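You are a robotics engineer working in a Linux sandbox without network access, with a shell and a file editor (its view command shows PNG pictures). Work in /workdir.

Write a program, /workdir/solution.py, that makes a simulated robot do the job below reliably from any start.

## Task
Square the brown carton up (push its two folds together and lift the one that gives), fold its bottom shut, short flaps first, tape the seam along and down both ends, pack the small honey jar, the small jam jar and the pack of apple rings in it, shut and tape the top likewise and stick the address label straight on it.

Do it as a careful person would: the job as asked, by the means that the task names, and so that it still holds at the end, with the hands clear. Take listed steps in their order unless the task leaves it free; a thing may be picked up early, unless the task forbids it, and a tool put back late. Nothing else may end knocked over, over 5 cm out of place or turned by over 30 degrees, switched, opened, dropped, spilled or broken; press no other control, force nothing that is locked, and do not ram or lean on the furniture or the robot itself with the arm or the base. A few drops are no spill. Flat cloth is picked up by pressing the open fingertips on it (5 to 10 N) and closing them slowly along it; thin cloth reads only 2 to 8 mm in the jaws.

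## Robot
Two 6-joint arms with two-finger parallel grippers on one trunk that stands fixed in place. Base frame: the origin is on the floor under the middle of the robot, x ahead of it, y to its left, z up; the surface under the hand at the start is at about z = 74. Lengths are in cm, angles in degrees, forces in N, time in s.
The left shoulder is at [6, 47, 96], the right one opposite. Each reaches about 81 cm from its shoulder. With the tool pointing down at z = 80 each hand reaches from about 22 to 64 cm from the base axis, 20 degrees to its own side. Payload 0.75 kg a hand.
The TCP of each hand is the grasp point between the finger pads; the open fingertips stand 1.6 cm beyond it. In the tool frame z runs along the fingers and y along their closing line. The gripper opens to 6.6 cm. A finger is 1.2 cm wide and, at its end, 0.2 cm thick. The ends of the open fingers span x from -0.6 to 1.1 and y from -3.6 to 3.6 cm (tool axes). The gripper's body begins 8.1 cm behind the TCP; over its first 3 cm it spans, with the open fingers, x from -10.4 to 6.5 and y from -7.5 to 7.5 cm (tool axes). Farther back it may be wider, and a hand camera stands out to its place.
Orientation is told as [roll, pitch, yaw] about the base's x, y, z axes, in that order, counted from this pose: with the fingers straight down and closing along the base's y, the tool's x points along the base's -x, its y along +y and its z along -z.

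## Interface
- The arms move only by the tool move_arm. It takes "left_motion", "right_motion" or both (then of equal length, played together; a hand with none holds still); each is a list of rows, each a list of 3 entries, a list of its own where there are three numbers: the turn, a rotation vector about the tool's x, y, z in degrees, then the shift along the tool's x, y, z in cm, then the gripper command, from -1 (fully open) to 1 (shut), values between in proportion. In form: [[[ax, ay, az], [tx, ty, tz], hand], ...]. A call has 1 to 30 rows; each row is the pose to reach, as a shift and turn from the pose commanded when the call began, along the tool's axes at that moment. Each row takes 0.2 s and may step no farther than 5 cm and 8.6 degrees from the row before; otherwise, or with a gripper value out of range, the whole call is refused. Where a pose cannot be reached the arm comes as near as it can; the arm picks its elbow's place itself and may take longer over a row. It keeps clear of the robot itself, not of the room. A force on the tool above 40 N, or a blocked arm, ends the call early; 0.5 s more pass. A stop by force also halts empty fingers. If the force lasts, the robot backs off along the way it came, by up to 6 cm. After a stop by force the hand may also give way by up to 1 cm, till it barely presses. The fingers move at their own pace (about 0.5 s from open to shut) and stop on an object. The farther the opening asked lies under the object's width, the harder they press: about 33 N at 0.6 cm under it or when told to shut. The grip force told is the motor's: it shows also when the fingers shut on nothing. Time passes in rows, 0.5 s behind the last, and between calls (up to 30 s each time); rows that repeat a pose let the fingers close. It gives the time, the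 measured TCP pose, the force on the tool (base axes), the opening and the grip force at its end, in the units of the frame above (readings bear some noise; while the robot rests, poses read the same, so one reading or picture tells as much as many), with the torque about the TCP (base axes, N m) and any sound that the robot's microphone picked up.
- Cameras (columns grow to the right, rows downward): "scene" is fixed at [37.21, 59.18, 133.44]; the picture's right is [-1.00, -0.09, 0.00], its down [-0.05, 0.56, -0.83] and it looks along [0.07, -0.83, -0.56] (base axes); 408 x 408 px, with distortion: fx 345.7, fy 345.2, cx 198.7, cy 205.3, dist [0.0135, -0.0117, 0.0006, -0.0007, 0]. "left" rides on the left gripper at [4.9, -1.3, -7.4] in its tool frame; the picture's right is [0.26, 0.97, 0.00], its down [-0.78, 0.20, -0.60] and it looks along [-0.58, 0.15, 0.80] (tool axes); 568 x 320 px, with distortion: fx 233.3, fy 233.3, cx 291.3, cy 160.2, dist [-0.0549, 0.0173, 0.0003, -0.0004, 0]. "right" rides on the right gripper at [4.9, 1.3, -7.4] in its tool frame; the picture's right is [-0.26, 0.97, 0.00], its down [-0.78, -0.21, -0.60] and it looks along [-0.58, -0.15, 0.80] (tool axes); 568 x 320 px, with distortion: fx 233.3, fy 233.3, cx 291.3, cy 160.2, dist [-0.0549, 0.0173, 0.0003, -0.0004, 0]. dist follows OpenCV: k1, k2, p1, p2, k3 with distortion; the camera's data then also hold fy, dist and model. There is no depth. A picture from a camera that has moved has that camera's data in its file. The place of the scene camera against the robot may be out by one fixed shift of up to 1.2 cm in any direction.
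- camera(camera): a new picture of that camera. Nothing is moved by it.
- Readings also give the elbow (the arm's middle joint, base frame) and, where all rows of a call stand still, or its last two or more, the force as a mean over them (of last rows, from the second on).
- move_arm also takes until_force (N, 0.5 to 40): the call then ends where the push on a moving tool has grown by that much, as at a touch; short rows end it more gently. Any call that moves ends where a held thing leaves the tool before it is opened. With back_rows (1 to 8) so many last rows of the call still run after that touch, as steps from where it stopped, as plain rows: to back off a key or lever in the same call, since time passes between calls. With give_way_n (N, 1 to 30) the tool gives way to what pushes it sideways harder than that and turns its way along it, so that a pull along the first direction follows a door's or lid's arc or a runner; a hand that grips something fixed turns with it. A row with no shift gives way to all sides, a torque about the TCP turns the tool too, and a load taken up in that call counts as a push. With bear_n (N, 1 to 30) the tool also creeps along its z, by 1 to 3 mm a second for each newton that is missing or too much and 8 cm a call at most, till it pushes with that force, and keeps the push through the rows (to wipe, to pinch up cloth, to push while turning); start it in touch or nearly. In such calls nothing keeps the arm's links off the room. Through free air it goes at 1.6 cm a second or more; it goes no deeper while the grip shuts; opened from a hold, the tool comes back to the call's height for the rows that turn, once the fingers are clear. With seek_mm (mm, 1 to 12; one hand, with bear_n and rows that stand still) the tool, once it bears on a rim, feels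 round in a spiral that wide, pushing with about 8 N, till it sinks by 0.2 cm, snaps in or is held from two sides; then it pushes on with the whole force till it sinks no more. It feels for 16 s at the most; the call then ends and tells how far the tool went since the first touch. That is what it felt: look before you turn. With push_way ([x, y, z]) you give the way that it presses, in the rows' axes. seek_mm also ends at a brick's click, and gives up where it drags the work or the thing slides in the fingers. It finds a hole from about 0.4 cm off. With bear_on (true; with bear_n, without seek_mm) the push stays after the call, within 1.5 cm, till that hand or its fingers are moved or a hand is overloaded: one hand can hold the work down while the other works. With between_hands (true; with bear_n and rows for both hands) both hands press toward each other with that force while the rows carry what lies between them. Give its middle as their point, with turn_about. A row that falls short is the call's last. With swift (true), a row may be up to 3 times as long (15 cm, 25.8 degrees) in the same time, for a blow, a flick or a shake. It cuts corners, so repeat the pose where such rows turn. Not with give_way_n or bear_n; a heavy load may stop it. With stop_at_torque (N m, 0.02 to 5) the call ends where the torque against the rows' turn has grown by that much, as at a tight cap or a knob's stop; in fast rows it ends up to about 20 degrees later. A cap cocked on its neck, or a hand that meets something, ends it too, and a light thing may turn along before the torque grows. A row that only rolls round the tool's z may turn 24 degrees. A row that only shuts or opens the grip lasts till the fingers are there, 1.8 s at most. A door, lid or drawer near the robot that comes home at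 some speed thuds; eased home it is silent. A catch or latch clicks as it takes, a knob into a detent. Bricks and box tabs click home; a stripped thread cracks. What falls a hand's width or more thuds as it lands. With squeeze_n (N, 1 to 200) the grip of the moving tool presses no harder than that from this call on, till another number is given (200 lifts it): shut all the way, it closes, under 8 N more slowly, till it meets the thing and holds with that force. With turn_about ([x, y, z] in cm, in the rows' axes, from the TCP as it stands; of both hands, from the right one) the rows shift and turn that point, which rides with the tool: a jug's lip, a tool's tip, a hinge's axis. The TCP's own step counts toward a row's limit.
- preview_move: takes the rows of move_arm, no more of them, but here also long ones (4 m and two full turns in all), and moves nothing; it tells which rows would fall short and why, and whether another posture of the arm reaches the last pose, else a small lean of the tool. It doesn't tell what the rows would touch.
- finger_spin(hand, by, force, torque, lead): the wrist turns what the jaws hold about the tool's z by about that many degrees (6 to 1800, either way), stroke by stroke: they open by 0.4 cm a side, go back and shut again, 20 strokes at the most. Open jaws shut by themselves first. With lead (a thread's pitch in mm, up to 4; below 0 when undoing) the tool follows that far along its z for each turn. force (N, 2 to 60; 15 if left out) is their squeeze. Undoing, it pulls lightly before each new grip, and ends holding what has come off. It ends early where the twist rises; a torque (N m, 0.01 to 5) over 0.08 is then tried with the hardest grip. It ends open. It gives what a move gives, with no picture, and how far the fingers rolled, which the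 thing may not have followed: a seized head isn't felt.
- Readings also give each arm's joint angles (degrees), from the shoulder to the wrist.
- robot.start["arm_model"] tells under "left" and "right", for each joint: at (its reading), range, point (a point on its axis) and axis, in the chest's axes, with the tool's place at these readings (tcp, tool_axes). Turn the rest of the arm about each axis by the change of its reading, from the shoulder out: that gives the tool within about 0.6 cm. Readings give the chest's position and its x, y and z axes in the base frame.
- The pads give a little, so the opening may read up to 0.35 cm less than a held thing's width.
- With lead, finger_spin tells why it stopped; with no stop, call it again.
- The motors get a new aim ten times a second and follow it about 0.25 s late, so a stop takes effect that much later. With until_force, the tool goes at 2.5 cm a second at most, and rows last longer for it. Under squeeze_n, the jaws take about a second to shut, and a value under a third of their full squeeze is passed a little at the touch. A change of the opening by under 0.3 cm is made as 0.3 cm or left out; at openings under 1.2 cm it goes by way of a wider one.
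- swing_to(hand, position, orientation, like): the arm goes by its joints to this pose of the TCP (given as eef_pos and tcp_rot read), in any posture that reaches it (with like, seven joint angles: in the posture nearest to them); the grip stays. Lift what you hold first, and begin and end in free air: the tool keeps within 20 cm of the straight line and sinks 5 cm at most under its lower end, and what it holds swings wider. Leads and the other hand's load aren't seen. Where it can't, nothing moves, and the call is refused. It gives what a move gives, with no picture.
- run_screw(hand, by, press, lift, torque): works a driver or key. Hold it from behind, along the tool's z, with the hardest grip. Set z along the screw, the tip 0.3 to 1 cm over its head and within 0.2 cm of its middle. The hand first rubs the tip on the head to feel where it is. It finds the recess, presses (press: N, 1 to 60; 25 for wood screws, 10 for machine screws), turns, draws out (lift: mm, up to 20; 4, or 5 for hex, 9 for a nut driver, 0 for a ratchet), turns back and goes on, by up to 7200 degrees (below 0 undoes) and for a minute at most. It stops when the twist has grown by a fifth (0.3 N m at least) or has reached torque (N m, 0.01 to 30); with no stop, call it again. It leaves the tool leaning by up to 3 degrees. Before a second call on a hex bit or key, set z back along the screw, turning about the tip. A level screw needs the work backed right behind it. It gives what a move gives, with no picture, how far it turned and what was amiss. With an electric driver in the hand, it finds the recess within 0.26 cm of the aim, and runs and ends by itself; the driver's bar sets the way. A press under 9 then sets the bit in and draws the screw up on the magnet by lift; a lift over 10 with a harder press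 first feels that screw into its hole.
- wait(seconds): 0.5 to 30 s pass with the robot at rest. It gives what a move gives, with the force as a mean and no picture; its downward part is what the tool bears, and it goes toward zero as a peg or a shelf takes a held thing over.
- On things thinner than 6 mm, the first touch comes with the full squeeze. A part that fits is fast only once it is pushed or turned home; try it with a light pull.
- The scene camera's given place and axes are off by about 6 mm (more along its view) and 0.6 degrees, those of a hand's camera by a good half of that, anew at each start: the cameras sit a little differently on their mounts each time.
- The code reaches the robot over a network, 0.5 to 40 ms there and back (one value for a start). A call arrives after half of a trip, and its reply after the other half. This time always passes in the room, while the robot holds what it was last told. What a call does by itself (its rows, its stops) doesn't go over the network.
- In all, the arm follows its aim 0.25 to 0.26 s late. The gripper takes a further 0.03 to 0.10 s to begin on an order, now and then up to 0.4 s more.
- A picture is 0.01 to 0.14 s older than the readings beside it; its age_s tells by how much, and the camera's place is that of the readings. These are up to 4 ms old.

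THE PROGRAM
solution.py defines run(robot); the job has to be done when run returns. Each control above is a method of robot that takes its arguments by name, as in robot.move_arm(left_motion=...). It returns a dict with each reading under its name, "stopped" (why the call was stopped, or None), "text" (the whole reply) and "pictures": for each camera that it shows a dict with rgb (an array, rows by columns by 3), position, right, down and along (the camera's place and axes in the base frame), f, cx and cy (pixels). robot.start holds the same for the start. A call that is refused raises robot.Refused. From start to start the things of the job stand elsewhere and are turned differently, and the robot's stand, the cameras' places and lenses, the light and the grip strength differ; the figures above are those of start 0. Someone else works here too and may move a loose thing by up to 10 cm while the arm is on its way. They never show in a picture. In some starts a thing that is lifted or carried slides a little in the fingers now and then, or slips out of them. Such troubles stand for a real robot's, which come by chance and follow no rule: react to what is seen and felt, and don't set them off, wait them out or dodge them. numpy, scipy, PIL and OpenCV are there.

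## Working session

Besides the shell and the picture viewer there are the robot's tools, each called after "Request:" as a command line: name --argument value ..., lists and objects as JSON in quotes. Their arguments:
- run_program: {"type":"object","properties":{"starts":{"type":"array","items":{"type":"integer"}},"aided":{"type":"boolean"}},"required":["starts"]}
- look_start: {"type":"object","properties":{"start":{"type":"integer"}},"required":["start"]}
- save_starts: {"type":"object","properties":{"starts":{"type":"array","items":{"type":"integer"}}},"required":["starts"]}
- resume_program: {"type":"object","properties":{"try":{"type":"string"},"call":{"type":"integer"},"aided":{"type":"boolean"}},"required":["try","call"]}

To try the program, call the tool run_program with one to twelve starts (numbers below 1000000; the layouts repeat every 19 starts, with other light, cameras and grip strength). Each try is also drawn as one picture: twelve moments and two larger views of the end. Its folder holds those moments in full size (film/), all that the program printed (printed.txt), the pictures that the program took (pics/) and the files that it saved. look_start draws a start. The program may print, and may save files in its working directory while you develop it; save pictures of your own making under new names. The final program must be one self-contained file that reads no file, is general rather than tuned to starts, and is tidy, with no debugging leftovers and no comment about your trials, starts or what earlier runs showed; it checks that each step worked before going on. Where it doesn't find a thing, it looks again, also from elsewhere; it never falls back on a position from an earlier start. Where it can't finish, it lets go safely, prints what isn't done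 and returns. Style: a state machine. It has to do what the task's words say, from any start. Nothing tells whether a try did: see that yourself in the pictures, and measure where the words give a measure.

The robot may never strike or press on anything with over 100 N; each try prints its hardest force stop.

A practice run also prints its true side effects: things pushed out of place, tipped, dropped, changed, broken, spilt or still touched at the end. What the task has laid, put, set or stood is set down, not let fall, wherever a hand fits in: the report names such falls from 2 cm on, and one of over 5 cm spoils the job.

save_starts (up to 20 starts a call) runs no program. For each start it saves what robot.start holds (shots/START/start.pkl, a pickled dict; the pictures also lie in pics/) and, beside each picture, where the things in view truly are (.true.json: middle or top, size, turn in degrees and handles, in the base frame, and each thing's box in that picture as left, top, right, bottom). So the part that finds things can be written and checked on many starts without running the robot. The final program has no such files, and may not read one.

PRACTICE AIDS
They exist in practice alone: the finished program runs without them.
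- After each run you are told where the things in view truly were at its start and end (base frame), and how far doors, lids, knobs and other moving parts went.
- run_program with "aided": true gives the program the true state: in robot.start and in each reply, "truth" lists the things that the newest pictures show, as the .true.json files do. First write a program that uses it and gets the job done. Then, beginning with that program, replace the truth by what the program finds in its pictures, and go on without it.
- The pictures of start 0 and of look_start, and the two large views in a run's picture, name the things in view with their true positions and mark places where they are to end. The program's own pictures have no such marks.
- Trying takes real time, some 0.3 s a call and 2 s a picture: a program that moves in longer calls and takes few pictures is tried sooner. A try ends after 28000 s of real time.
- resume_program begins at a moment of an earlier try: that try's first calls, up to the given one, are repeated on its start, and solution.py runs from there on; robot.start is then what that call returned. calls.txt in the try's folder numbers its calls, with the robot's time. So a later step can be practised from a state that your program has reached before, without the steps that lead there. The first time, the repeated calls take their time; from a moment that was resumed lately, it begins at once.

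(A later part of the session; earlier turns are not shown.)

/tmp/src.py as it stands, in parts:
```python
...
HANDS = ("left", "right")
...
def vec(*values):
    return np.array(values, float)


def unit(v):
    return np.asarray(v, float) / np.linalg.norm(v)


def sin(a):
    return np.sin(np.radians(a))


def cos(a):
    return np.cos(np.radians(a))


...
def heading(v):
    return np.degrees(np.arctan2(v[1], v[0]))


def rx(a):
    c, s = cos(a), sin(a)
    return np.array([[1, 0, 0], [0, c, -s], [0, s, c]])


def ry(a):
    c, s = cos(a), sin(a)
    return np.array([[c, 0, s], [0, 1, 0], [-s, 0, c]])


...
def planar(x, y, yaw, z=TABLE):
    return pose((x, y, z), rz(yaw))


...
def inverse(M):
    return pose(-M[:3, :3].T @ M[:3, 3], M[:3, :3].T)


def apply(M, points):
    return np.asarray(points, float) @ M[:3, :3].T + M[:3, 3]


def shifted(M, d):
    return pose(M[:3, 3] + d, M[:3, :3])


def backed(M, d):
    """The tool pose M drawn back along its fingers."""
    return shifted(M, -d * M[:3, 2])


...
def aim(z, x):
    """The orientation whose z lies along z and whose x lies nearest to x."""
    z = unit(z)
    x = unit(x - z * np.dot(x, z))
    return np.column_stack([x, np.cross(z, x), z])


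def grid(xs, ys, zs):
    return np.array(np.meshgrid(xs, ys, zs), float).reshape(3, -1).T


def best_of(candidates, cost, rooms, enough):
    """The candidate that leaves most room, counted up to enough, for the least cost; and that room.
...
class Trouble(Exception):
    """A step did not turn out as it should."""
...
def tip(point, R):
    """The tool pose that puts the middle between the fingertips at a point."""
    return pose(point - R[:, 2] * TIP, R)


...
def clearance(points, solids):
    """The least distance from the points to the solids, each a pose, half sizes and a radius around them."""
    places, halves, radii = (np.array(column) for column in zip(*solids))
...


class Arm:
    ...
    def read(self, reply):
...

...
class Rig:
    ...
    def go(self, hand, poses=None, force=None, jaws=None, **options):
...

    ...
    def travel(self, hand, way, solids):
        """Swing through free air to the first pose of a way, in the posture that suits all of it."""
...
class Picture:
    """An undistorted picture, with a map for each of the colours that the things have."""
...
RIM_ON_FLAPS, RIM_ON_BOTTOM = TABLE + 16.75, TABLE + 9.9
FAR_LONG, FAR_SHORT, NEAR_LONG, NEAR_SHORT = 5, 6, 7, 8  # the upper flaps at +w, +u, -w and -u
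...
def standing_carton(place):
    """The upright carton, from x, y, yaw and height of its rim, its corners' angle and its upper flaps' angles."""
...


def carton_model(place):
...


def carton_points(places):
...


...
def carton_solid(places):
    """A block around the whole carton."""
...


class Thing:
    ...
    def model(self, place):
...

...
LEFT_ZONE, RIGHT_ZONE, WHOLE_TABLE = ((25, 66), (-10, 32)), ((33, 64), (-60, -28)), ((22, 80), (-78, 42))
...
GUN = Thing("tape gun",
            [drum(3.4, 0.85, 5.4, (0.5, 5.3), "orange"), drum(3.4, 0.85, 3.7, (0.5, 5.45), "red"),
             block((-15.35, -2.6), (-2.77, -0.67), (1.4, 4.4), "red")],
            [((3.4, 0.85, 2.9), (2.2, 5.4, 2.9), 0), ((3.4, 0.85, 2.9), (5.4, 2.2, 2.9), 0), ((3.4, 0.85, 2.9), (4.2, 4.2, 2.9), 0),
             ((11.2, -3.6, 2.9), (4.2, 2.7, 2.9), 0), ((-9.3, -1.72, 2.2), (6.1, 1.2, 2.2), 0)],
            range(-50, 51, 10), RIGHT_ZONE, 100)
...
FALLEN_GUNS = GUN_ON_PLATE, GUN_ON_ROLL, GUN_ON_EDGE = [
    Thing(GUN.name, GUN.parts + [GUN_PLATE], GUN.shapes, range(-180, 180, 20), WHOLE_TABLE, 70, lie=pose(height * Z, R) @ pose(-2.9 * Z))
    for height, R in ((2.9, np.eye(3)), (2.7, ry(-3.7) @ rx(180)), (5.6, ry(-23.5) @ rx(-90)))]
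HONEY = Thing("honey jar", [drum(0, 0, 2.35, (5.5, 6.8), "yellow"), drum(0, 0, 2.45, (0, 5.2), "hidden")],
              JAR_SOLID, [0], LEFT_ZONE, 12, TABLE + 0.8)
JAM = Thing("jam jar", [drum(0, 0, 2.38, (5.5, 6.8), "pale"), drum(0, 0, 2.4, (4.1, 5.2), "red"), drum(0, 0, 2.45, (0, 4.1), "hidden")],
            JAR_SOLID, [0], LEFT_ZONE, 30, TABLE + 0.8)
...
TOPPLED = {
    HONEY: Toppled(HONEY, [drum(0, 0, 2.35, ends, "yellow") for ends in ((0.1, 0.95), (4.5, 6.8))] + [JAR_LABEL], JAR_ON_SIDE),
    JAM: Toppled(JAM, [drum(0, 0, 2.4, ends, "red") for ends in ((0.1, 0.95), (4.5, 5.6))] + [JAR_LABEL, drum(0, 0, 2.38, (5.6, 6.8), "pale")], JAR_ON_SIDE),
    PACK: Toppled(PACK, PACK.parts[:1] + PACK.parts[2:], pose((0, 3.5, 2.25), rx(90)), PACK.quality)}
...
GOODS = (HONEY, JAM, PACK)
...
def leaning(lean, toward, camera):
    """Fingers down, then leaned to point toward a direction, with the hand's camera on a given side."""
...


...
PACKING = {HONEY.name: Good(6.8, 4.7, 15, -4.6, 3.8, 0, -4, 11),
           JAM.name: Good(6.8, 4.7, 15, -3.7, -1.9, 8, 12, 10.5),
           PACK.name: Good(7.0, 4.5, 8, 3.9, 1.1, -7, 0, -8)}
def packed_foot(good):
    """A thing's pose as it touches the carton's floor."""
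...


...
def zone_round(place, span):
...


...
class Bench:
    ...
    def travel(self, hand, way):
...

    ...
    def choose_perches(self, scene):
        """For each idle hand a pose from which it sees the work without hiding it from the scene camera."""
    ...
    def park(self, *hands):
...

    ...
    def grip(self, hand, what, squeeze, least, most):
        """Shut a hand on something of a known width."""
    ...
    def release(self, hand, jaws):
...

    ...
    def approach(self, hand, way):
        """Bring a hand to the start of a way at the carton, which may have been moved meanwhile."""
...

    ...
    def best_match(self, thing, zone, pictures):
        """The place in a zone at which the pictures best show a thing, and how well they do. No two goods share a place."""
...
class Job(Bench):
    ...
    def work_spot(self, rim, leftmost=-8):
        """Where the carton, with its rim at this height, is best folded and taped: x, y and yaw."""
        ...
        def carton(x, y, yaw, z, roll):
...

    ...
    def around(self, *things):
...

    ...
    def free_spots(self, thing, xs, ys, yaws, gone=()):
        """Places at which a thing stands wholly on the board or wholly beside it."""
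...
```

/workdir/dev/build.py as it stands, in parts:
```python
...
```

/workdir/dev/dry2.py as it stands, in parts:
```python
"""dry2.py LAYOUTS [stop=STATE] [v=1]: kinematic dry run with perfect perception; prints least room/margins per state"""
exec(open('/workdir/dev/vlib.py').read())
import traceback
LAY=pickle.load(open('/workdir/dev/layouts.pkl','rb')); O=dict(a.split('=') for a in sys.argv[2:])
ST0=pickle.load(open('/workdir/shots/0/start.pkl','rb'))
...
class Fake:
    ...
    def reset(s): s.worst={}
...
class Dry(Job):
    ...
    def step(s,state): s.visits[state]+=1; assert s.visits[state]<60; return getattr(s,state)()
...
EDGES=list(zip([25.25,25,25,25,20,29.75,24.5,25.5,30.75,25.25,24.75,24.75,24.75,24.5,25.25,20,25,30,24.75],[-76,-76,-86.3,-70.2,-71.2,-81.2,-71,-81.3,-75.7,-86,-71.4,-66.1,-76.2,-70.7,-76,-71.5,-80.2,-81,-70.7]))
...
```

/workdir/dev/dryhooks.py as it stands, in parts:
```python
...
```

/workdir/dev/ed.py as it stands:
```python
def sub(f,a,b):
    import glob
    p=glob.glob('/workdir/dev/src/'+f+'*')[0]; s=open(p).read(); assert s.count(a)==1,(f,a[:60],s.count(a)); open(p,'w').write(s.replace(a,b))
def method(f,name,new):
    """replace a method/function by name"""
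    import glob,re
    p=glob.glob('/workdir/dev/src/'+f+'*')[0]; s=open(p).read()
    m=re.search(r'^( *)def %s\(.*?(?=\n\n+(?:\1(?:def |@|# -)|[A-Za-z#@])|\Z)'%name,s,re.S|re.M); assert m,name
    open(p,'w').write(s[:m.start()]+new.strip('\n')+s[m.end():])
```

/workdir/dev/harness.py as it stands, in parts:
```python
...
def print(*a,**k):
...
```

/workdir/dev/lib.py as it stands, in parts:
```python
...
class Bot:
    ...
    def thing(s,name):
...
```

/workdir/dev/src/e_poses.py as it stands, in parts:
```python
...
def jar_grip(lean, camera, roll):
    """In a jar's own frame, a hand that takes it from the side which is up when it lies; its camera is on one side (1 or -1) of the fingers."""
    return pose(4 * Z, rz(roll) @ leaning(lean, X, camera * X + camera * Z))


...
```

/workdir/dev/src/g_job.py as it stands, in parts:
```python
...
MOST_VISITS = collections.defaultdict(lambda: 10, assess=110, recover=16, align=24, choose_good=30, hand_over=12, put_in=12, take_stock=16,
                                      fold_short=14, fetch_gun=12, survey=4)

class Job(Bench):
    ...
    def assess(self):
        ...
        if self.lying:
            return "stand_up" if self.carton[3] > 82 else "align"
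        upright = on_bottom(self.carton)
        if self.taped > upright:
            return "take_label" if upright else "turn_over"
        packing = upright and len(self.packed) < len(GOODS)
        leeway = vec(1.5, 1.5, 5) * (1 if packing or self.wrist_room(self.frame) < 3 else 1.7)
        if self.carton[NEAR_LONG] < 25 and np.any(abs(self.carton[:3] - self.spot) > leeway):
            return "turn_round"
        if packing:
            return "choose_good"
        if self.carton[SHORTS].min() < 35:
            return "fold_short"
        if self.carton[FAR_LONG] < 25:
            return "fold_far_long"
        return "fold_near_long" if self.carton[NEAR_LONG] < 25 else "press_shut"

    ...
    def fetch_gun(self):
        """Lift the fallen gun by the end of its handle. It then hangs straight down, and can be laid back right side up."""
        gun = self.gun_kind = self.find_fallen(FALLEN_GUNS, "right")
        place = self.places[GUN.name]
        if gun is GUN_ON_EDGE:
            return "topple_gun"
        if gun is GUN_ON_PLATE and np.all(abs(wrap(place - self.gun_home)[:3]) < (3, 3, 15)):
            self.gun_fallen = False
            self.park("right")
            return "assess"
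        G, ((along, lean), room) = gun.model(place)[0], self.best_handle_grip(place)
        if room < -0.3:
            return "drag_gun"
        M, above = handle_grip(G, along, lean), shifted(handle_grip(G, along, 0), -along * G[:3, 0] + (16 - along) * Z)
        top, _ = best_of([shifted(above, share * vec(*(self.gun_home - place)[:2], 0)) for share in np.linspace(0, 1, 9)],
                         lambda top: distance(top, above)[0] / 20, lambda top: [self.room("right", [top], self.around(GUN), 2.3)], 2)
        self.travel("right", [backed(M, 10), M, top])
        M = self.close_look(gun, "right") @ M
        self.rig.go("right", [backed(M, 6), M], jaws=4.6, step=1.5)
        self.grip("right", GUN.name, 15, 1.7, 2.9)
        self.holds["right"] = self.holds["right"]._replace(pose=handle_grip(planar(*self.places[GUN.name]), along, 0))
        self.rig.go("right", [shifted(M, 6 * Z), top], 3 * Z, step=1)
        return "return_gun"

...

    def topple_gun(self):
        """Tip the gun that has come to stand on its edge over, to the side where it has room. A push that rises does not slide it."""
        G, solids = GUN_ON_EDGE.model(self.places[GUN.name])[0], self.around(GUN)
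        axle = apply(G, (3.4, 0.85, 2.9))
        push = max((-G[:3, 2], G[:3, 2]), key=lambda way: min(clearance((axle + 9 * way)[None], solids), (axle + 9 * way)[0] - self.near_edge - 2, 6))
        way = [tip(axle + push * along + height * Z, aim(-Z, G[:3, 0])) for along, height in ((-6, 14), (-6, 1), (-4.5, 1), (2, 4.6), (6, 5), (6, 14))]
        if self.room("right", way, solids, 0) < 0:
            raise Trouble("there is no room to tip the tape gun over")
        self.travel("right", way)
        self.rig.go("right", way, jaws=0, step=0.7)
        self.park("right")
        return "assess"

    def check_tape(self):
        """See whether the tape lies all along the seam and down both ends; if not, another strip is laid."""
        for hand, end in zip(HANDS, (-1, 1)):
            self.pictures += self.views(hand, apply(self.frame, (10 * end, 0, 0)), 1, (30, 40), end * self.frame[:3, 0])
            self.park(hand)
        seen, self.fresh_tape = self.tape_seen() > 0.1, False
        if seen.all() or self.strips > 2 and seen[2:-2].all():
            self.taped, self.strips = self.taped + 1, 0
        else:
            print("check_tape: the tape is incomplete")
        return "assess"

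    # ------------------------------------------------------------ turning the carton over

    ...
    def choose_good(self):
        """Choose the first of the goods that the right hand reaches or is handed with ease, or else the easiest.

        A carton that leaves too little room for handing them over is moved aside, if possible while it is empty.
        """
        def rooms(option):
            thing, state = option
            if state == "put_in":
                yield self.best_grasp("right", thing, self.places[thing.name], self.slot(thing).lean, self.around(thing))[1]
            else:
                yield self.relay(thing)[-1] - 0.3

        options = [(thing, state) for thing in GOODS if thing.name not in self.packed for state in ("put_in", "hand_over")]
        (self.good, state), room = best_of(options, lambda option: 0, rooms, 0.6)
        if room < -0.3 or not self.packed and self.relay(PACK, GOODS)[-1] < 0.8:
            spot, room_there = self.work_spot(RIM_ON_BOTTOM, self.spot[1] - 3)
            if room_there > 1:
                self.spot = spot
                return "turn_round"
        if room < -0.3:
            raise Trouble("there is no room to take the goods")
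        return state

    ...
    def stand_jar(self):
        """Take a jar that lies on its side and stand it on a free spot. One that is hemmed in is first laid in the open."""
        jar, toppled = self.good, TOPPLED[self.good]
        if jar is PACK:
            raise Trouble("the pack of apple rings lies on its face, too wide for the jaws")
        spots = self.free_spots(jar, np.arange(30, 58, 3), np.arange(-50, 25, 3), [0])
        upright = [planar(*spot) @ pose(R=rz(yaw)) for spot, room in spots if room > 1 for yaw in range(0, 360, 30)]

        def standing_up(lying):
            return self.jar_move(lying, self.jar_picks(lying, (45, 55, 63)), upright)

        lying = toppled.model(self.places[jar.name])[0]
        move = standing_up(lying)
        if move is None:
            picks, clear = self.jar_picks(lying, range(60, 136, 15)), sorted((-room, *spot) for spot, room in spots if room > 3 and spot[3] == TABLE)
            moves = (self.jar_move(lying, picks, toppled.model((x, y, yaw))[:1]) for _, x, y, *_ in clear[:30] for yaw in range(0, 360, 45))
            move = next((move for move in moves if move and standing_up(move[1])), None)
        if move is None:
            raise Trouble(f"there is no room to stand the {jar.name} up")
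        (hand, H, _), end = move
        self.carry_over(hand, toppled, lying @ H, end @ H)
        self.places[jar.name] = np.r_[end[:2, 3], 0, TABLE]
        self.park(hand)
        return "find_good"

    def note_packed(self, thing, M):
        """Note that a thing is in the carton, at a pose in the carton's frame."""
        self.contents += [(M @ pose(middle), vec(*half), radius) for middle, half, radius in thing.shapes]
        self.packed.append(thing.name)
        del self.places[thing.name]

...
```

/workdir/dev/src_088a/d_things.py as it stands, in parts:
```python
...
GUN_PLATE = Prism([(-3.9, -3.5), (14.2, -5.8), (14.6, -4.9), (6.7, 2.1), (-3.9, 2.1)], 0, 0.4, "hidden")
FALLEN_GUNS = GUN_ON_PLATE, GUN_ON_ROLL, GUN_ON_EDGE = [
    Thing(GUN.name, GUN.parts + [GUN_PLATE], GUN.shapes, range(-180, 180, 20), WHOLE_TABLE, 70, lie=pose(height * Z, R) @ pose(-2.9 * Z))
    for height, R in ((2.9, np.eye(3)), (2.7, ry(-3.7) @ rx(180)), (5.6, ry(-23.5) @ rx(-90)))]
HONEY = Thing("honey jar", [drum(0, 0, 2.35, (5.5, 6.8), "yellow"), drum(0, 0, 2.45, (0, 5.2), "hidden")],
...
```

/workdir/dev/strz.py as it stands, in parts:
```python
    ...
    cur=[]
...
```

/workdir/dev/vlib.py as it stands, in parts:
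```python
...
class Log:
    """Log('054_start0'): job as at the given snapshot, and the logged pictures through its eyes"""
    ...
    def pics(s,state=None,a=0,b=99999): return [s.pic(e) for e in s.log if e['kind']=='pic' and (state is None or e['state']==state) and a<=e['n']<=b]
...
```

```bash
cd /workdir && python3 dev/strz.py 088 | cut -c1-230; for s in 413 415 311 309 310 429; do echo "== $s"; grep -E "PLAN|DROP|>>|find_good>|stand_jar>|!!" runs/088_start$s/full.txt | cut -c1-130 | awk '!seen[$0]++' | head -14; done
```

```text
 309 ############## 10.9,0.8(+0.1,-1)|10.8,0.7(+0.4,-2)|9.6,1.6(+0.2,-2)|9.3,1.3(-0.3,+0)|9.3,1.3(-0.3,+0)|6.3,1.3(-0.4,+0)|1.1,1.3(-0.4,+1)|-4.5,1.3(-0.3,+0)|-9.4,1.3(-0.3,+0)
 310 ############## 11.5,-0.8(+0.9,-3)|10.6,0.8(+0.6,-2)|9.4,1.7(+0.2,-2)|9.1,1.4(-0.7,+1)|9.2,1.3(-0.6,+0)|5.5,1.3(-0.8,+1)|0.7,1.3(-0.8,+1)|-4.7,1.3(-0.8,+1)|-9.8,1.3(-0.7,+1)
 310 ############## 11.5,-0.6(+0.9,-3)|10.6,0.8(+0.5,-1)|9.6,1.3(+0.3,-1)|9.2,1.2(-0.4,+0)|9.2,1.3(-0.6,+1)|5.4,1.3(-0.7,+2)|0.7,1.2(-0.7,+1)|-4.9,1.2(-0.6,+1)|-9.9,1.3(-0.6,+0)
 311 ############## 10.9,0.9(-0.1,-1)|10.5,2.0(-0.4,+0)|9.2,2.3(-0.4,-1)|8.8,1.4(-0.7,+0)|9.0,1.3(-0.7,+1)|5.7,1.2(-0.7,+1)|1.0,1.3(-0.7,+0)|-4.7,1.4(-0.8,+1)|-9.9,1.3(-0.5,+1)
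 311 ############## 10.9,0.7(-0.1,-1)|10.3,1.6(-0.1,-1)|9.3,2.2(-0.3,-1)|8.8,1.4(-0.6,+0)|8.9,1.4(-0.6,+0)|5.9,1.3(-0.7,+0)|1.1,1.2(-0.6,+0)|-4.5,1.3(-0.6,+1)|-9.8,1.3(-0.5,+1)
 413 ############## 11.1,0.4(+0.2,-2)|10.5,1.4(+0.1,-1)|9.4,1.9(-0.1,-2)|8.8,1.3(-0.4,-2)|6.3,1.3(-0.6,-1)|1.4,1.3(-0.7,-1)|-4.2,1.3(-0.8,-1)|-9.9,1.3(-0.8,-1)
 413 ############## 10.8,0.7(+0.1,-1)|10.4,1.4(-0.1,-1)|9.4,1.9(-0.1,-1)|8.9,1.5(-0.8,+0)|9.0,1.4(-0.8,+0)|5.7,1.3(-0.8,+1)|1.0,1.3(-0.8,+0)|-4.6,1.2(-0.7,+1)|-9.8,1.3(-0.7,+1)
 415 ############## 11.0,0.6(+0.1,-1)|10.6,1.2(+0.4,-1)|9.7,2.0(+0.1,-1)|8.8,1.4(-0.3,-1)|6.5,1.3(-0.4,+0)|1.3,1.3(-0.4,+0)|-4.4,1.3(-0.4,+0)|-9.6,1.3(-0.4,+0)
 415 ############## 11.0,0.6(+0.3,-2)|10.3,1.1(+0.3,-1)|9.4,1.9(+0.1,-2)|8.9,1.4(-0.5,+0)|9.0,1.4(-0.6,+0)|5.6,1.3(-0.6,+1)|0.7,1.3(-0.6,+1)|-4.9,1.3(-0.5,+1)|-9.5,1.3(-0.4,+0)
 429 ############## 11.0,0.7(+0.2,-1)|10.5,1.2(+0.3,-1)|9.4,1.8(+0.2,-1)|9.0,1.4(-0.3,+0)|9.0,1.4(-0.3,+0)|5.9,1.3(-0.3,+1)|1.1,1.3(-0.3,+0)|-4.8,1.3(-0.3,+1)|-9.5,1.3(-0.2,+0)
 429 ############## 10.9,0.8(+0.4,-2)|10.7,0.7(+0.6,-3)|9.3,1.7(+0.2,-2)|9.1,1.5(-0.4,+0)|9.5,1.2(-0.2,-1)|6.0,1.3(-0.4,+0)|1.2,1.3(-0.4,-1)|-4.5,1.2(-0.3,-1)|-9.2,1.3(-0.5,-1)
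== 413
PLAN old
  !! 182 overbend:1740 row 25 (right hand):  at 40 N
  !! 382 return_gun:2013 heard: thud | row 7 (right hand): the held thing left the tool; the commanded pose is now the measured on
>> return_gun: stopped in row 7 (right hand): the held thing left the tool; the commanded pose is now the measured one
  !! 612 hand_over:2267 row 4 (left hand): the held thing left the tool; the commanded pose is now the measured one
>> hand_over: stopped in row 4 (left hand): the held thing left the tool; the commanded pose is now the measured one
680 23m find_good>assess
== 415
PLAN old
>> take_stock: not found: pack of apple rings
  !! 304 overbend:1740 row 25 (right hand):  at 40 N
  !! 305 overbend:1740 row 1 (right hand):  at 42 N
>> hand_over: the left hand is held up on its way to the pack of apple rings
== 311
PLAN C:jam
  !! 177 swing_to refused it found no way there; nothing moved
DROP C:jam (36 5 88)
>> hand_over: injected drop
553 17m find_good>stand_jar
569 18m stand_jar>find_good
636 19m find_good>assess
== 309
PLAN A:jam
  !! 182 square:1725 row 17 (left hand):  at 45 N
>> put_in: the honey jar had to be looked for anew
DROP A:jam (34 1 98)
  !! 563 put_in:2381 heard: thud
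>> put_in: injected drop
632 19m find_good>stand_jar
>> stand_jar: there is no room to stand the jam jar up
632 19m stand_jar>recover
699 20m find_good>stand_jar
699 20m stand_jar>recover
765 22m find_good>stand_jar
765 22m stand_jar>recover
829 23m find_good>stand_jar
== 310
PLAN C:honey
DROP C:honey (33 13 89)
>> hand_over: injected drop
== 429
PLAN 
  !! 410 turn_over:2146 row 5 (right hand):  at 42 N
  !! 563 put_in:2379 row 5 (right hand): the held thing left the tool; the commanded pose is now the measured one
>> put_in: stopped in row 5 (right hand): the held thing left the tool; the commanded pose is now the measured one
631 20m find_good>assess
```

```bash
cd /workdir && ls runs/088_start426/p*fetch_gun.png | sed -n '8,13p' | tr '\n' ' '; ls runs/088_start309/p*find_good.png | sed -n '13,17p' | tr '\n' ' '; python3 - <<'E'
import cv2,glob,numpy as np
a=[f for f in sorted(glob.glob('/workdir/runs/088_start426/p*right_fetch_gun.png'))][:4]
b=[f for f in sorted(glob.glob('/workdir/runs/088_start309/p*left_find_good.png'))][7:9]
ims=[cv2.imread(f) for f in a+b]
cv2.imwrite('/workdir/view/a.png',np.vstack([np.hstack(ims[i:i+2]) for i in (0,2,4)]))
E
grep -nE "pack|take_stock|hand_over|moved" runs/088_start415/full.txt | cut -c1-160 | head -20
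```

```text
runs/088_start426/p163_right_fetch_gun.png runs/088_start426/p164_scene_fetch_gun.png runs/088_start426/p168_right_fetch_gun.png runs/088_start426/p171_right_fetch_gun.png runs/088_start426/p175_right_fetch_gun.png runs/088_start426/p179_right_fetch_gun.png runs/088_start309/p1048_scene_find_good.png runs/088_start309/p1052_left_find_good.png runs/088_start309/p1056_left_find_good.png runs/088_start309/p1060_left_find_good.png runs/088_start309/p1063_left_find_good.png 2:68 2m survey>take_stock off(-0.1 0.5 0.3)
3:   at [('take_stock', 1606), ('find_things', 1395)] 
4:>> take_stock: not found: pack of apple rings
5:144 5m take_stock>recover
7:144 5m assess>take_stock
8:164 5m take_stock>assess
12:     moved 181 red tape gun (44 -53 77) (44 -60 77) 16.0 0
14:     moved 193 brown carton (46 -17 74) (41 -22 74) -77.0 0
24:     moved 298 brown carton (40 -22 74) (41 -25 74) -72.0 2
29:     moved 314 brown carton (41 -25 74) (42 -28 74) -72.0 0
32:     moved 337 brown carton (42 -28 74) (32 -25 86) -47.0 90
39:     moved 402 brown carton (32 -25 86) (33 -27 86) -49.0 90
45:     moved 447 red tape gun (44 -60 77) (57 -44 101) 132.0 90
48:     moved 454 red tape gun (57 -43 101) (57 -43 90) 131.0 91
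50:     moved 456 red tape gun (57 -43 90) (56 -42 90) 131.0 91
55:     moved 464 red tape gun (56 -42 90) (56 -42 92) 132.0 90
57:     moved 466 red tape gun (56 -42 92) (56 -41 93) 132.0 90
59:     moved 468 red tape gun (56 -41 93) (54 -39 99) 132.0 90
61:     moved 470 red tape gun (54 -39 99) (51 -36 103) 133.0 90
63:     moved 472 red tape gun (51 -36 103) (48 -33 105) 133.0 90
```

View /workdir/view/a.png

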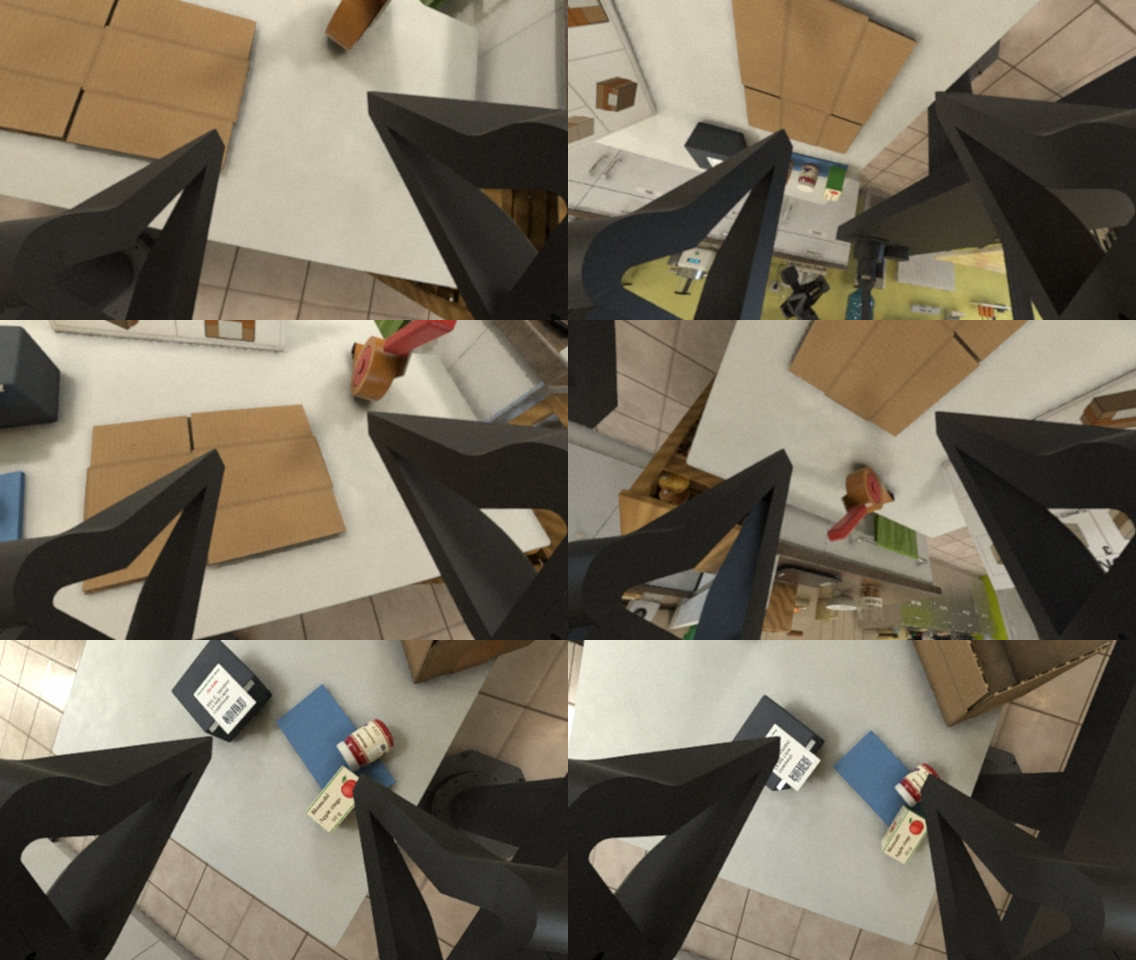

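```bash
cd /workdir && grep -nE "pack of|take_stock|hand_over|held up|choose_good" runs/088_start415/full.txt | cut -c1-160 | sed -n 5,24p; grep -E "hand_over|put_in>|moved.*(jam|pack|honey)" runs/088_start309/full.txt | cut -c1-120 | head -20
```

```text
7:144 5m assess>take_stock
8:164 5m take_stock>assess
99:573 19m assess>choose_good true(37.0 -18.9 -45.9)(90 -0 -0 -0 0)
100:573 19m choose_good>hand_over
101:589 19m hand_over>assess
103:594 19m assess>choose_good true(37.0 -18.9 -45.9)(90 -0 -0 -0 0)
104:594 19m choose_good>put_in
108:620 20m assess>choose_good true(37.0 -18.9 -45.9)(90 -0 -0 -0 0)
109:620 20m choose_good>put_in
113:647 21m assess>choose_good true(37.0 -18.9 -45.9)(90 1 -0 -0 0)
114:647 21m choose_good>hand_over
115:   at [('hand_over', 2267), ('carry_over', 2252), ('pick', 2214)] 
116:>> hand_over: the left hand is held up on its way to the pack of apple rings
117:654 21m hand_over>recover
119:     moved 658 pack of apple rings (33 -1 78) (35 -2 78) -9.0 0
120:662 21m assess>take_stock LOST pack true(37.0 -18.9 -45.9)(90 1 -0 -0 0)
122:679 21m take_stock>assess ERR board(-1.4 1.1 0.5)
123:684 21m assess>choose_good true(37.0 -18.9 -45.9)(90 1 -0 -0 0)
124:684 21m choose_good>hand_over
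125:700 22m hand_over>assess
455 15m choose_good>hand_over
470 15m hand_over>assess
     moved 471 small honey jar (52 6 78) (36 1 77) -104.0 0
     moved 480 small honey jar (36 1 77) (34 -1 77) -104.0 0
501 16m put_in>recover
     moved 518 small honey jar (34 -1 77) (40 -14 96) -34.0 1
527 16m put_in>assess
     moved 528 small honey jar (39 -14 96) (40 -11 78) -32.0 0
532 16m choose_good>hand_over
547 16m hand_over>assess
     moved 548 small jam jar (46 10 78) (34 1 77) -104.0 0
564 17m put_in>recover
     moved 568 small jam jar (34 1 77) (41 7 77) -32.0 90
     moved 568 pack of apple rings (39 13 78) (40 16 78) -102.0 0
```

```bash
cd /workdir && python3 - <<'E'
exec(open('/workdir/dev/ed.py').read())
sub('d','''FALLEN_GUNS = GUN_ON_PLATE, GUN_ON_ROLL, GUN_ON_EDGE = [''','''FALLEN_GUNS = GUN_ON_PLATE, GUN_ON_ROLL, *GUNS_ON_EDGE = [''')
sub('d','''    for height, R in ((2.9, np.eye(3)), (2.7, ry(-3.7) @ rx(180)), (5.6, ry(-23.5) @ rx(-90)))]''',
'''    for height, R in ((2.9, np.eye(3)), (2.7, ry(-3.7) @ rx(180)), (5.6, ry(-23.5) @ rx(-90)), (8.7, ry(51) @ rx(-90)))]''')
sub('g','''        if gun is GUN_ON_EDGE:''','''        if gun in GUNS_ON_EDGE:''')
method('g','topple_gun','''
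    def topple_gun(self):
        """Tip the gun that has come to stand on its edge over, to a side where it has room. A push that rises does not slide it."""
        place, solids = self.places[GUN.name], self.around(GUN)
        G = self.gun_kind.model(place)[0]
        axle = apply(G, (3.4, 0.85, 2.9))
        outward = unit((axle - self.arms["right"].shoulder) * (1, 1, 0))

        def pushing(side, camera, lean):
            return [tip(axle + side * along * G[:3, 2] + height * Z, leaning(lean, outward, camera * G[:3, 0] * (1, 1, 0)))
                    for along, height in ((-6, 14), (-6, 1), (-4.5, 1), (2, 4.6), (6, 5), (6, 10))]

        def rooms(option):
            beyond, way = axle + 9 * option[0] * G[:3, 2], pushing(*option)
            yield min(clearance(beyond[None], solids), beyond[0] - self.near_edge - 2) / 3
            yield self.room("right", way[:2], self.gun_kind.solids(place), 0) + 1
            yield self.room("right", way, solids, 0)

        option, room = best_of(itertools.product((1, -1), (1, -1), (0, 12, 24, 36)), lambda option: option[2] / 40, rooms, 2)
        if room < 0:
            raise Trouble("there is no room to tip the tape gun over")
        self.travel("right", pushing(*option))
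        self.rig.go("right", pushing(*option), jaws=0, step=0.7)
        self.park("right")
        return "assess"
''')
method('g','turn_round','''
    def flap_grip(self, place):
        """The right hand on the near long flap of the carton that stands at a place."""
        return planar(*place, self.carton[3]) @ tip(vec(0, -7.175 + 4 * sin(self.carton[NEAR_LONG]), 4), aim(-Z, X))

    def slide_carton(self, place):
        """Take the standing carton by a long flap and bring it to a place."""
        way = [self.flap_grip(stage) for stage in np.linspace(self.carton[:3], place, 5)]
        self.approach("right", [backed(way[0], 9)] + way)
        self.rig.go("right", way[0], jaws=5.3)
        self.grip("right", "carton", 200, 0.05, 0.8)
        self.rig.go("right", [shifted(M, 0.3 * Z) for M in way] + way[-1:], step=1.5, turn=4)
        self.carton[:3] = place
        self.release("right", 4.3)
        self.rig.go("right", backed(way[-1], 9))
        self.park("right")

    def turn_round(self):
        self.slide_carton(self.spot)
        return "assess"
''')
sub('g','''for thing in GOODS if thing.name not in self.packed for state in ("put_in", "hand_over")]''',
 '''for thing in GOODS if thing.name not in [*self.packed, *self.astray] for state in ("put_in", "hand_over")]''')
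sub('g','''        spots = self.free_spots(jar, np.arange(30, 58, 3), np.arange(-50, 25, 3), [0])
''','''        taken = [carton_solid(standing_carton(np.r_[self.spot, self.carton[3:]]))]
        spots = [(spot, min(room, clearance(vec(*spot[:2], 78)[None], taken) - 2.5))
                 for spot, room in self.free_spots(jar, np.arange(30, 58, 3), np.arange(-50, 25, 3), [0])]
''')
sub('g','''        if move is None:
            raise Trouble(f"there is no room to stand the {jar.name} up")
''','''        if move is None:
            return "make_way"
''')
sub('g','''    def note_packed(self, thing, M):''','''    def make_way(self):
        """Give room to a jar that cannot be taken where it lies: pack the other goods first, then slide the carton away from it."""
        if set(PACKING) - {*self.packed, *self.astray}:
            return "choose_good"
        outline, solids = carton_points(carton_model(self.carton)), self.solids([self.good])
        jar = TOPPLED[self.good].solids(self.places[self.good.name])

        def rooms(shift):
            yield self.carton[0] + shift[0] - self.near_edge - 5
            yield (clearance(outline + shift, jar) - 3) / 4
            yield clearance(outline + shift / 3, jar) - clearance(outline, jar) + 2
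            yield min(clearance(outline + share * shift, solids) for share in (0.4, 0.7, 1)) + 1
            yield self.room("right", [self.flap_grip(self.carton[:3] + shift)], solids)

        shift, room = best_of(grid(range(-6, 17, 2), range(-16, 17, 2), [0]), lambda shift: np.linalg.norm(shift) / 50, rooms, 2)
        if room < 0 or not shift.any():
            raise Trouble(f"there is no room to stand the {self.good.name} up")
        self.slide_carton(self.carton[:3] + shift)
        return "assess"

    def note_packed(self, thing, M):''')
E
cat > dev/dryjar.py <<'E'
"""dry run of stand_jar/make_way for random lying places near the carton"""
src=open('/workdir/dev/dry2.py').read().split("for st in (range(19)")[0]; import sys; A=sys.argv[1:]; sys.argv=['x','0']; exec(src)
rng=np.random.default_rng(int(A[0])); ok=0
for k in range(int(A[1])):
    st=rng.integers(19); f=Fake(); job=f.job=Dry(f); f.state='park'; job.choose_perches(Picture('scene',ST0['pictures']['scene'])); job.park(*HANDS)
    job.near_edge,job.right_edge=EDGES[st]
    job.places={k:np.array(v) for k,v in LAY[st]['places'].items()}; job.gun_home=job.places[GUN.name]; job.eyes.take=lambda eye:None
    job.spot,_=job.work_spot(RIM_ON_BOTTOM); job.carton=np.r_[job.spot,RIM_ON_BOTTOM,90,0,0,0,0]; job.taped=1
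    job.note_packed(HONEY,packed_foot(PACKING[HONEY.name])); job.astray={JAM.name}
    while 1:
        place=vec(rng.uniform(job.near_edge+3,56),rng.uniform(-30,14),rng.uniform(-180,180),74)
        pts=np.vstack([apply(TOPPLED[JAM].model(place)[0],p.points) for p in TOPPLED[JAM].parts])
        if clearance(pts,job.around(JAM))>0 and place[1]>job.spot[1]-3: break
    job.places[JAM.name]=place; f.without=lambda:GOODS; out=[]; state='assess'; t0=time.time(); up=[0]
    def find_good():
        job.good=JAM
        if not up[0]: return 'stand_jar'
        job.astray=set(); return 'assess'
    job.find_good=find_good; co=job.carry_over
    def carry(hand,thing,M,N):
        if thing is TOPPLED[JAM]:
            E=N@inverse(M)@thing.model(job.places[JAM.name])[0]; up[0]=E[2,2]>.9; job.nxt=np.r_[apply(E,3.4*Z)[:2],heading(E[:3,2]),74]
        return co(hand,thing,M,N)
    job.carry_over=carry
    try:
        for i in range(40):
            f.state=state; f.reset(); new=job.step(state)
            if state=='stand_jar' and new=='find_good' and not up[0]: job.places[JAM.name]=job.nxt
            bad=['%s %.1f@%s'%(k,*v) for k,v in f.worst.items() if v[0]<{'eas':-9,'lim':-1,'q5':6,'roo':-0.4,'han':.8,'jum':12,'unr':0}[k[:3] if k[:2]!='q5' else 'q5']]
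            if bad: out.append(state+str(bad))
            if state=='make_way': out.append('way>'+(new if new!='assess' else str(job.carton[:2].round())))
            state=new
            if new=='fold_short': ok+=1; break
        else: out.append('LOOP')
    except Exception as e: out.append('FAIL %s %r'%(state,e))
    if out: print(k,'L%d'%st,place[:3].round(),*out,'%.0fs'%(time.time()-t0),flush=True)
print('ok',ok,'of',A[1])
E
(timeout 280 python3 dev/dryjar.py 1 22 > /tmp/o1 &  timeout 280 python3 dev/dryjar.py 2 22 > /tmp/o2; wait; cat /tmp/o1 /tmp/o2) 2>&1 | sed -e 's/\. \+/ /g' -e 's/\[ \+/[/g' -e 's/\.\]/]/g' | cut -c1-200
```

```text
0 L8 [51 -6 -61] stand_jar['easl -80.1@2351', 'jumpl 6.6@2355', 'q5l 0.3@2355'] 3s
3 L13 [45 4 41] stand_jar['rooml -1.1@2355'] 2s
5 L17 [53 9 -10] stand_jar['easl -60.5@2351'] 2s
7 L5 [48 -11 132] way>choose_good way>choose_good way>[37 -31] 2s
10 L6 [47 -8 -152] way>choose_good way>choose_good way>[33 -27] 2s
11 L17 [51 -7 -126] FAIL choose_good Trouble('there is no room to take the goods') 4s
12 L1 [47 -7 -69] stand_jar['easl -81.9@2351', 'q5l 0.3@2355'] 2s
14 L16 [52 -3 110] stand_jar['rooml -1.0@2355'] 1s
17 L18 [40 0 -124] stand_jar['easl -52.6@2351'] 3s
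19 L7 [55 -15 92] stand_jar['easr -135.0@2351'] way>choose_good stand_jar['easr -135.0@2351'] way>choose_good stand_jar['easr -135.0@2351'] way>[33 -25] stand_jar['easr -74.9@2351'] 6s
20 L7 [44 -3 -90] stand_jar['easl -82.8@2351'] 2s
21 L1 [40 -2 -43] stand_jar['easr -135.0@2351', 'easl -120.0@2351'] way>choose_good stand_jar['easl -97.8@2355', 'q5l 0.3@2355'] 4s
ok 21 of 22
2 L16 [47 -13 -113] way>choose_good way>choose_good way>[33 -30] stand_jar['roomr -1.6@2355'] 2s
3 L1 [41 1 -141] stand_jar['easl -63.0@2351'] 2s
5 L1 [49 -5 42] way>choose_good way>choose_good way>[33 -23] 4s
9 L4 [40 -0 -2] stand_jar['easr -59.9@2351', 'easl -117.8@2351', 'q5l 5.7@2355'] 2s
11 L17 [55 -15 62] FAIL choose_good Trouble('there is no room to take the goods') 4s
12 L17 [43 -4 176] way>choose_good way>choose_good way>[37 -29] 2s
15 L4 [52 -17 160] way>choose_good way>choose_good way>[32 -25] 4s
19 L6 [46 7 57] stand_jar['rooml -0.8@2355'] 1s
20 L9 [51 -14 140] way>choose_good way>[33 -27] 2s
ok 21 of 22
```

```bash
cd /workdir && ls -l --time-style=full-iso runs/088_start{413,309,407}/full.txt runs/088_start413/film.png | awk '{print $7,$9}'; python3 dev/build.py --final; sed -n '2351p;2355p' solution.py; cp dev/final_087.py solution.py; grep -n "def aim" -A8 dev/src/a_geometry.py; grep -n "def distance" -A5 dev/src/a_geometry.py;  grep -n "def to_rotvec" -A8 dev/src/a_geometry.py; head -12 dev/vlib.py
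```

```text
05:55:33.923238298 runs/088_start309/full.txt
05:56:36.047240918 runs/088_start407/full.txt
00:00:00.000000000 runs/088_start413/film.png
05:55:51.451239037 runs/088_start413/full.txt
            move = next((move for move in moves if move and standing_up(move[1])), None)
        self.carry_over(hand, toppled, lying @ H, end @ H)
121:def aim(z, x):
122-    """The orientation whose z lies along z and whose x lies nearest to x."""
123-    z = unit(z)
124-    x = unit(x - z * np.dot(x, z))
125-    return np.column_stack([x, np.cross(z, x), z])
126-
127-
128-def grid(xs, ys, zs):
129-    return np.array(np.meshgrid(xs, ys, zs), float).reshape(3, -1).T
115:def distance(A, B):
116-    """Length and angle between two poses."""
117-    trace = np.trace(A[:3, :3].T @ B[:3, :3])
118-    return np.linalg.norm(A[:3, 3] - B[:3, 3]), np.degrees(np.arccos(np.clip((trace - 1) / 2, -1, 1)))
119-
120-
67:def to_rotvec(R):
68-    return Rotation.from_matrix(R).as_rotvec(degrees=True)
69-
70-
71-def pose(p=(0, 0, 0), R=None):
72-    M = np.eye(4)
73-    M[:3, 3] = p
74-    if R is not None:
75-        M[:3, :3] = R
import sys,glob,pickle,json,os,time,warnings; warnings.simplefilter('ignore')
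sys.path.insert(0,'/workdir/dev')
import build as _b; _s=_b.source(); open('/tmp/src.py','w').write(_s); exec(compile(_s,'/tmp/src.py','exec'))
np.set_printoptions(precision=2,suppress=True,linewidth=170)
import lib as L
def loadlog(r): return pickle.load(open(glob.glob('/workdir/runs/%s*/log.pkl'%r)[0],'rb'))
def alltruth(log):
    d={}
    for e in log:
        for t in e['reply'].get('truth',[]): d[t['name']]=t
    return d
class TB:
```

```bash
cd /workdir && python3 - <<'E'
exec(open('/workdir/dev/ed.py').read())
sub('e','leaning(lean, X, camera * X + camera * Z))','leaning(lean, X, camera * (X * cos(lean) + Z * sin(lean))))')
sub('g','''        if set(PACKING) - {*self.packed, *self.astray}:''','''        if set(PACKING) - {*self.packed, *self.astray} and self.visits["make_way"] < 6:''')
sub('g','''fold_short=14, fetch_gun=12, survey=4)''','''fold_short=14, fetch_gun=12, find_good=16, stand_jar=12, survey=4)''')
E
sed -i "s/f.reset(); new=job.step(state)$/f.reset(); new=Job.step(job,state) if state=='choose_good' else job.step(state); new='assess' if new=='recover' else new/" dev/dryjar.py
(timeout 280 python3 dev/dryjar.py 1 40 > /tmp/o1 &  timeout 280 python3 dev/dryjar.py 2 40 > /tmp/o2; wait; cat /tmp/o1 /tmp/o2) 2>&1 | sed -e 's/\. \+/ /g' -e 's/\[ \+/[/g' -e 's/\.\]/]/g' | grep -v "^choose_good" | grep -E "@|FAIL|LOOP|ok" | cut -c1-200
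```

```text
3 L13 [45 4 41] stand_jar['rooml -1.1@2355'] 2s
11 L17 [51 -7 -126] LOOP 20s
14 L16 [52 -3 110] stand_jar['rooml -1.0@2355'] 1s
31 L15 [34 2 -65] stand_jar['rooml -0.5@2355'] 2s
32 L16 [43 9 84] stand_jar['rooml -0.6@2355'] 3s
ok 39 of 40
2 L16 [47 -13 -113] way>choose_good way>choose_good way>[33 -30] stand_jar['roomr -1.6@2355'] 2s
11 L17 [55 -15 62] LOOP 20s
19 L6 [46 7 57] stand_jar['rooml -0.8@2355'] 1s
33 L15 [50 3 -21] stand_jar['rooml -1.5@2355'] 3s
ok 39 of 40
```

```bash
cd /workdir && cat > /tmp/t2.py <<'E'
exec(open('/workdir/dev/vlib.py').read())
for run,true in (('088_start426',(66.5,-46.7,-20)),('088_start401',(55.1,-70.4,43))):
    lg=Log(run,'fetch_gun',-1); job=lg.job; pics=lg.pics('fetch_gun')[-13:]
    for k in FALLEN_GUNS:
        for ps,span,c in ((pics[:8],32,(60,-42) if '426' in run else (65,-67)),(pics[8:],5,true)):
            zone=[np.clip(e,*l) for e,l in zip(zone_round(c,span),WHOLE_TABLE)]
            p,q=job.best_match(k,zone,ps); print(run,FALLEN_GUNS.index(k),span,p.round(1),round(q),end=' | ')
        print()
E
sed -n 12,50p dev/vlib.py | grep -n "class Log" -A16; timeout 250 python3 /tmp/t2.py
```

```text
39:class Log:Traceback (most recent call last):
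  File "/tmp/t2.py", line 3, in <module>
    lg=Log(run,'fetch_gun',-1); job=lg.job; pics=lg.pics('fetch_gun')[-13:]
  File "<string>", line 55, in __init__
IndexError: list index out of range
```

```bash
cd /workdir && sed -n 39,62p /tmp/src.py >/dev/null; sed -n '/^class Log/,$p' dev/vlib.py | cut -c1-220; sed -e "s/if out: print/if 'LOOP' in out: print(seq,job.spot,job.carton[:3],{k:v.round() for k,v in job.places.items()}); print/" -e "s/            state=new$/            seq.append(state[:6]); state=new/" -e "s/up=\[0\]$/up=[0]; seq=[]/" dev/dryjar.py > /tmp/dj.py; python3 /tmp/dj.py 1 12 2>&1 | tail -4 | cut -c1-900
```

```text
class Log:
    """Log('054_start0'): job as at the given snapshot, and the logged pictures through its eyes"""
    Refused=KeyError
    def __init__(s,run,state='*',k=-1):
        s.log=loadlog(run+'/' if False else run) if '/' in run else pickle.load(open('/workdir/runs/%s/log.pkl'%run,'rb'))
        f=sorted(glob.glob('/workdir/runs/%s/snap_*_%s.pkl'%(run,state)))[k]; s.snap=snap=pickle.load(open(f,'rb')); s.start=snap['start']
        s.dir='/workdir/runs/%s/'%run; s.job=job=Job(s); restore(job,snap); job.rig.wait=lambda t:None
        s.tr=snap['seen']
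    def camera(s,camera):
        r=s.e['reply']
        return dict(r,pictures={camera:dict(r['pictures'][camera],rgb=cv2.imread(s.dir+s.e['file'])[...,::-1])}) if 'file' in s.e else r
    def pic(s,e):
        if not isinstance(e,dict): e=[x for x in s.log if x['n']==e][0]
        s.e=e
        for a in s.job.arms.values(): a.read(e['last'])
        p=s.job.eyes.take(e['cam']); p.n=e['n']; p.truth=e['reply'].get('truth'); p.who=e['who']; return p
    def pics(s,state=None,a=0,b=99999): return [s.pic(e) for e in s.log if e['kind']=='pic' and (state is None or e['state']==state) and a<=e['n']<=b]
exec(open('/workdir/dev/report.py').read())
choose_good: there is no room to take the goods
['assess', 'find_g', 'stand_', 'find_g', 'stand_', 'find_g', 'assess', 'choose', 'hand_o', 'assess', 'choose', 'put_in', 'assess', 'choose', 'assess', 'choose', 'assess', 'choose', 'assess', 'choose', 'assess', 'choose', 'assess', 'choose', 'assess', 'choose', 'assess', 'choose', 'assess', 'choose', 'assess', 'choose', 'assess', 'choose', 'assess', 'choose', 'assess', 'choose', 'assess', 'choose'] [ 39. -17. -50.] [ 39. -17. -50.] {'tape gun': array([ 49., -53.,   8.,  74.]), 'label feeder': array([ 61.,   9., -95.,  74.]), 'board': array([  44.,    9., -174.,   74.]), 'jam jar': array([ 51., -26.,   0.,  74.])}
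11 L17 [  51.   -7. -126.] LOOP 20s
ok 11 of 12
```

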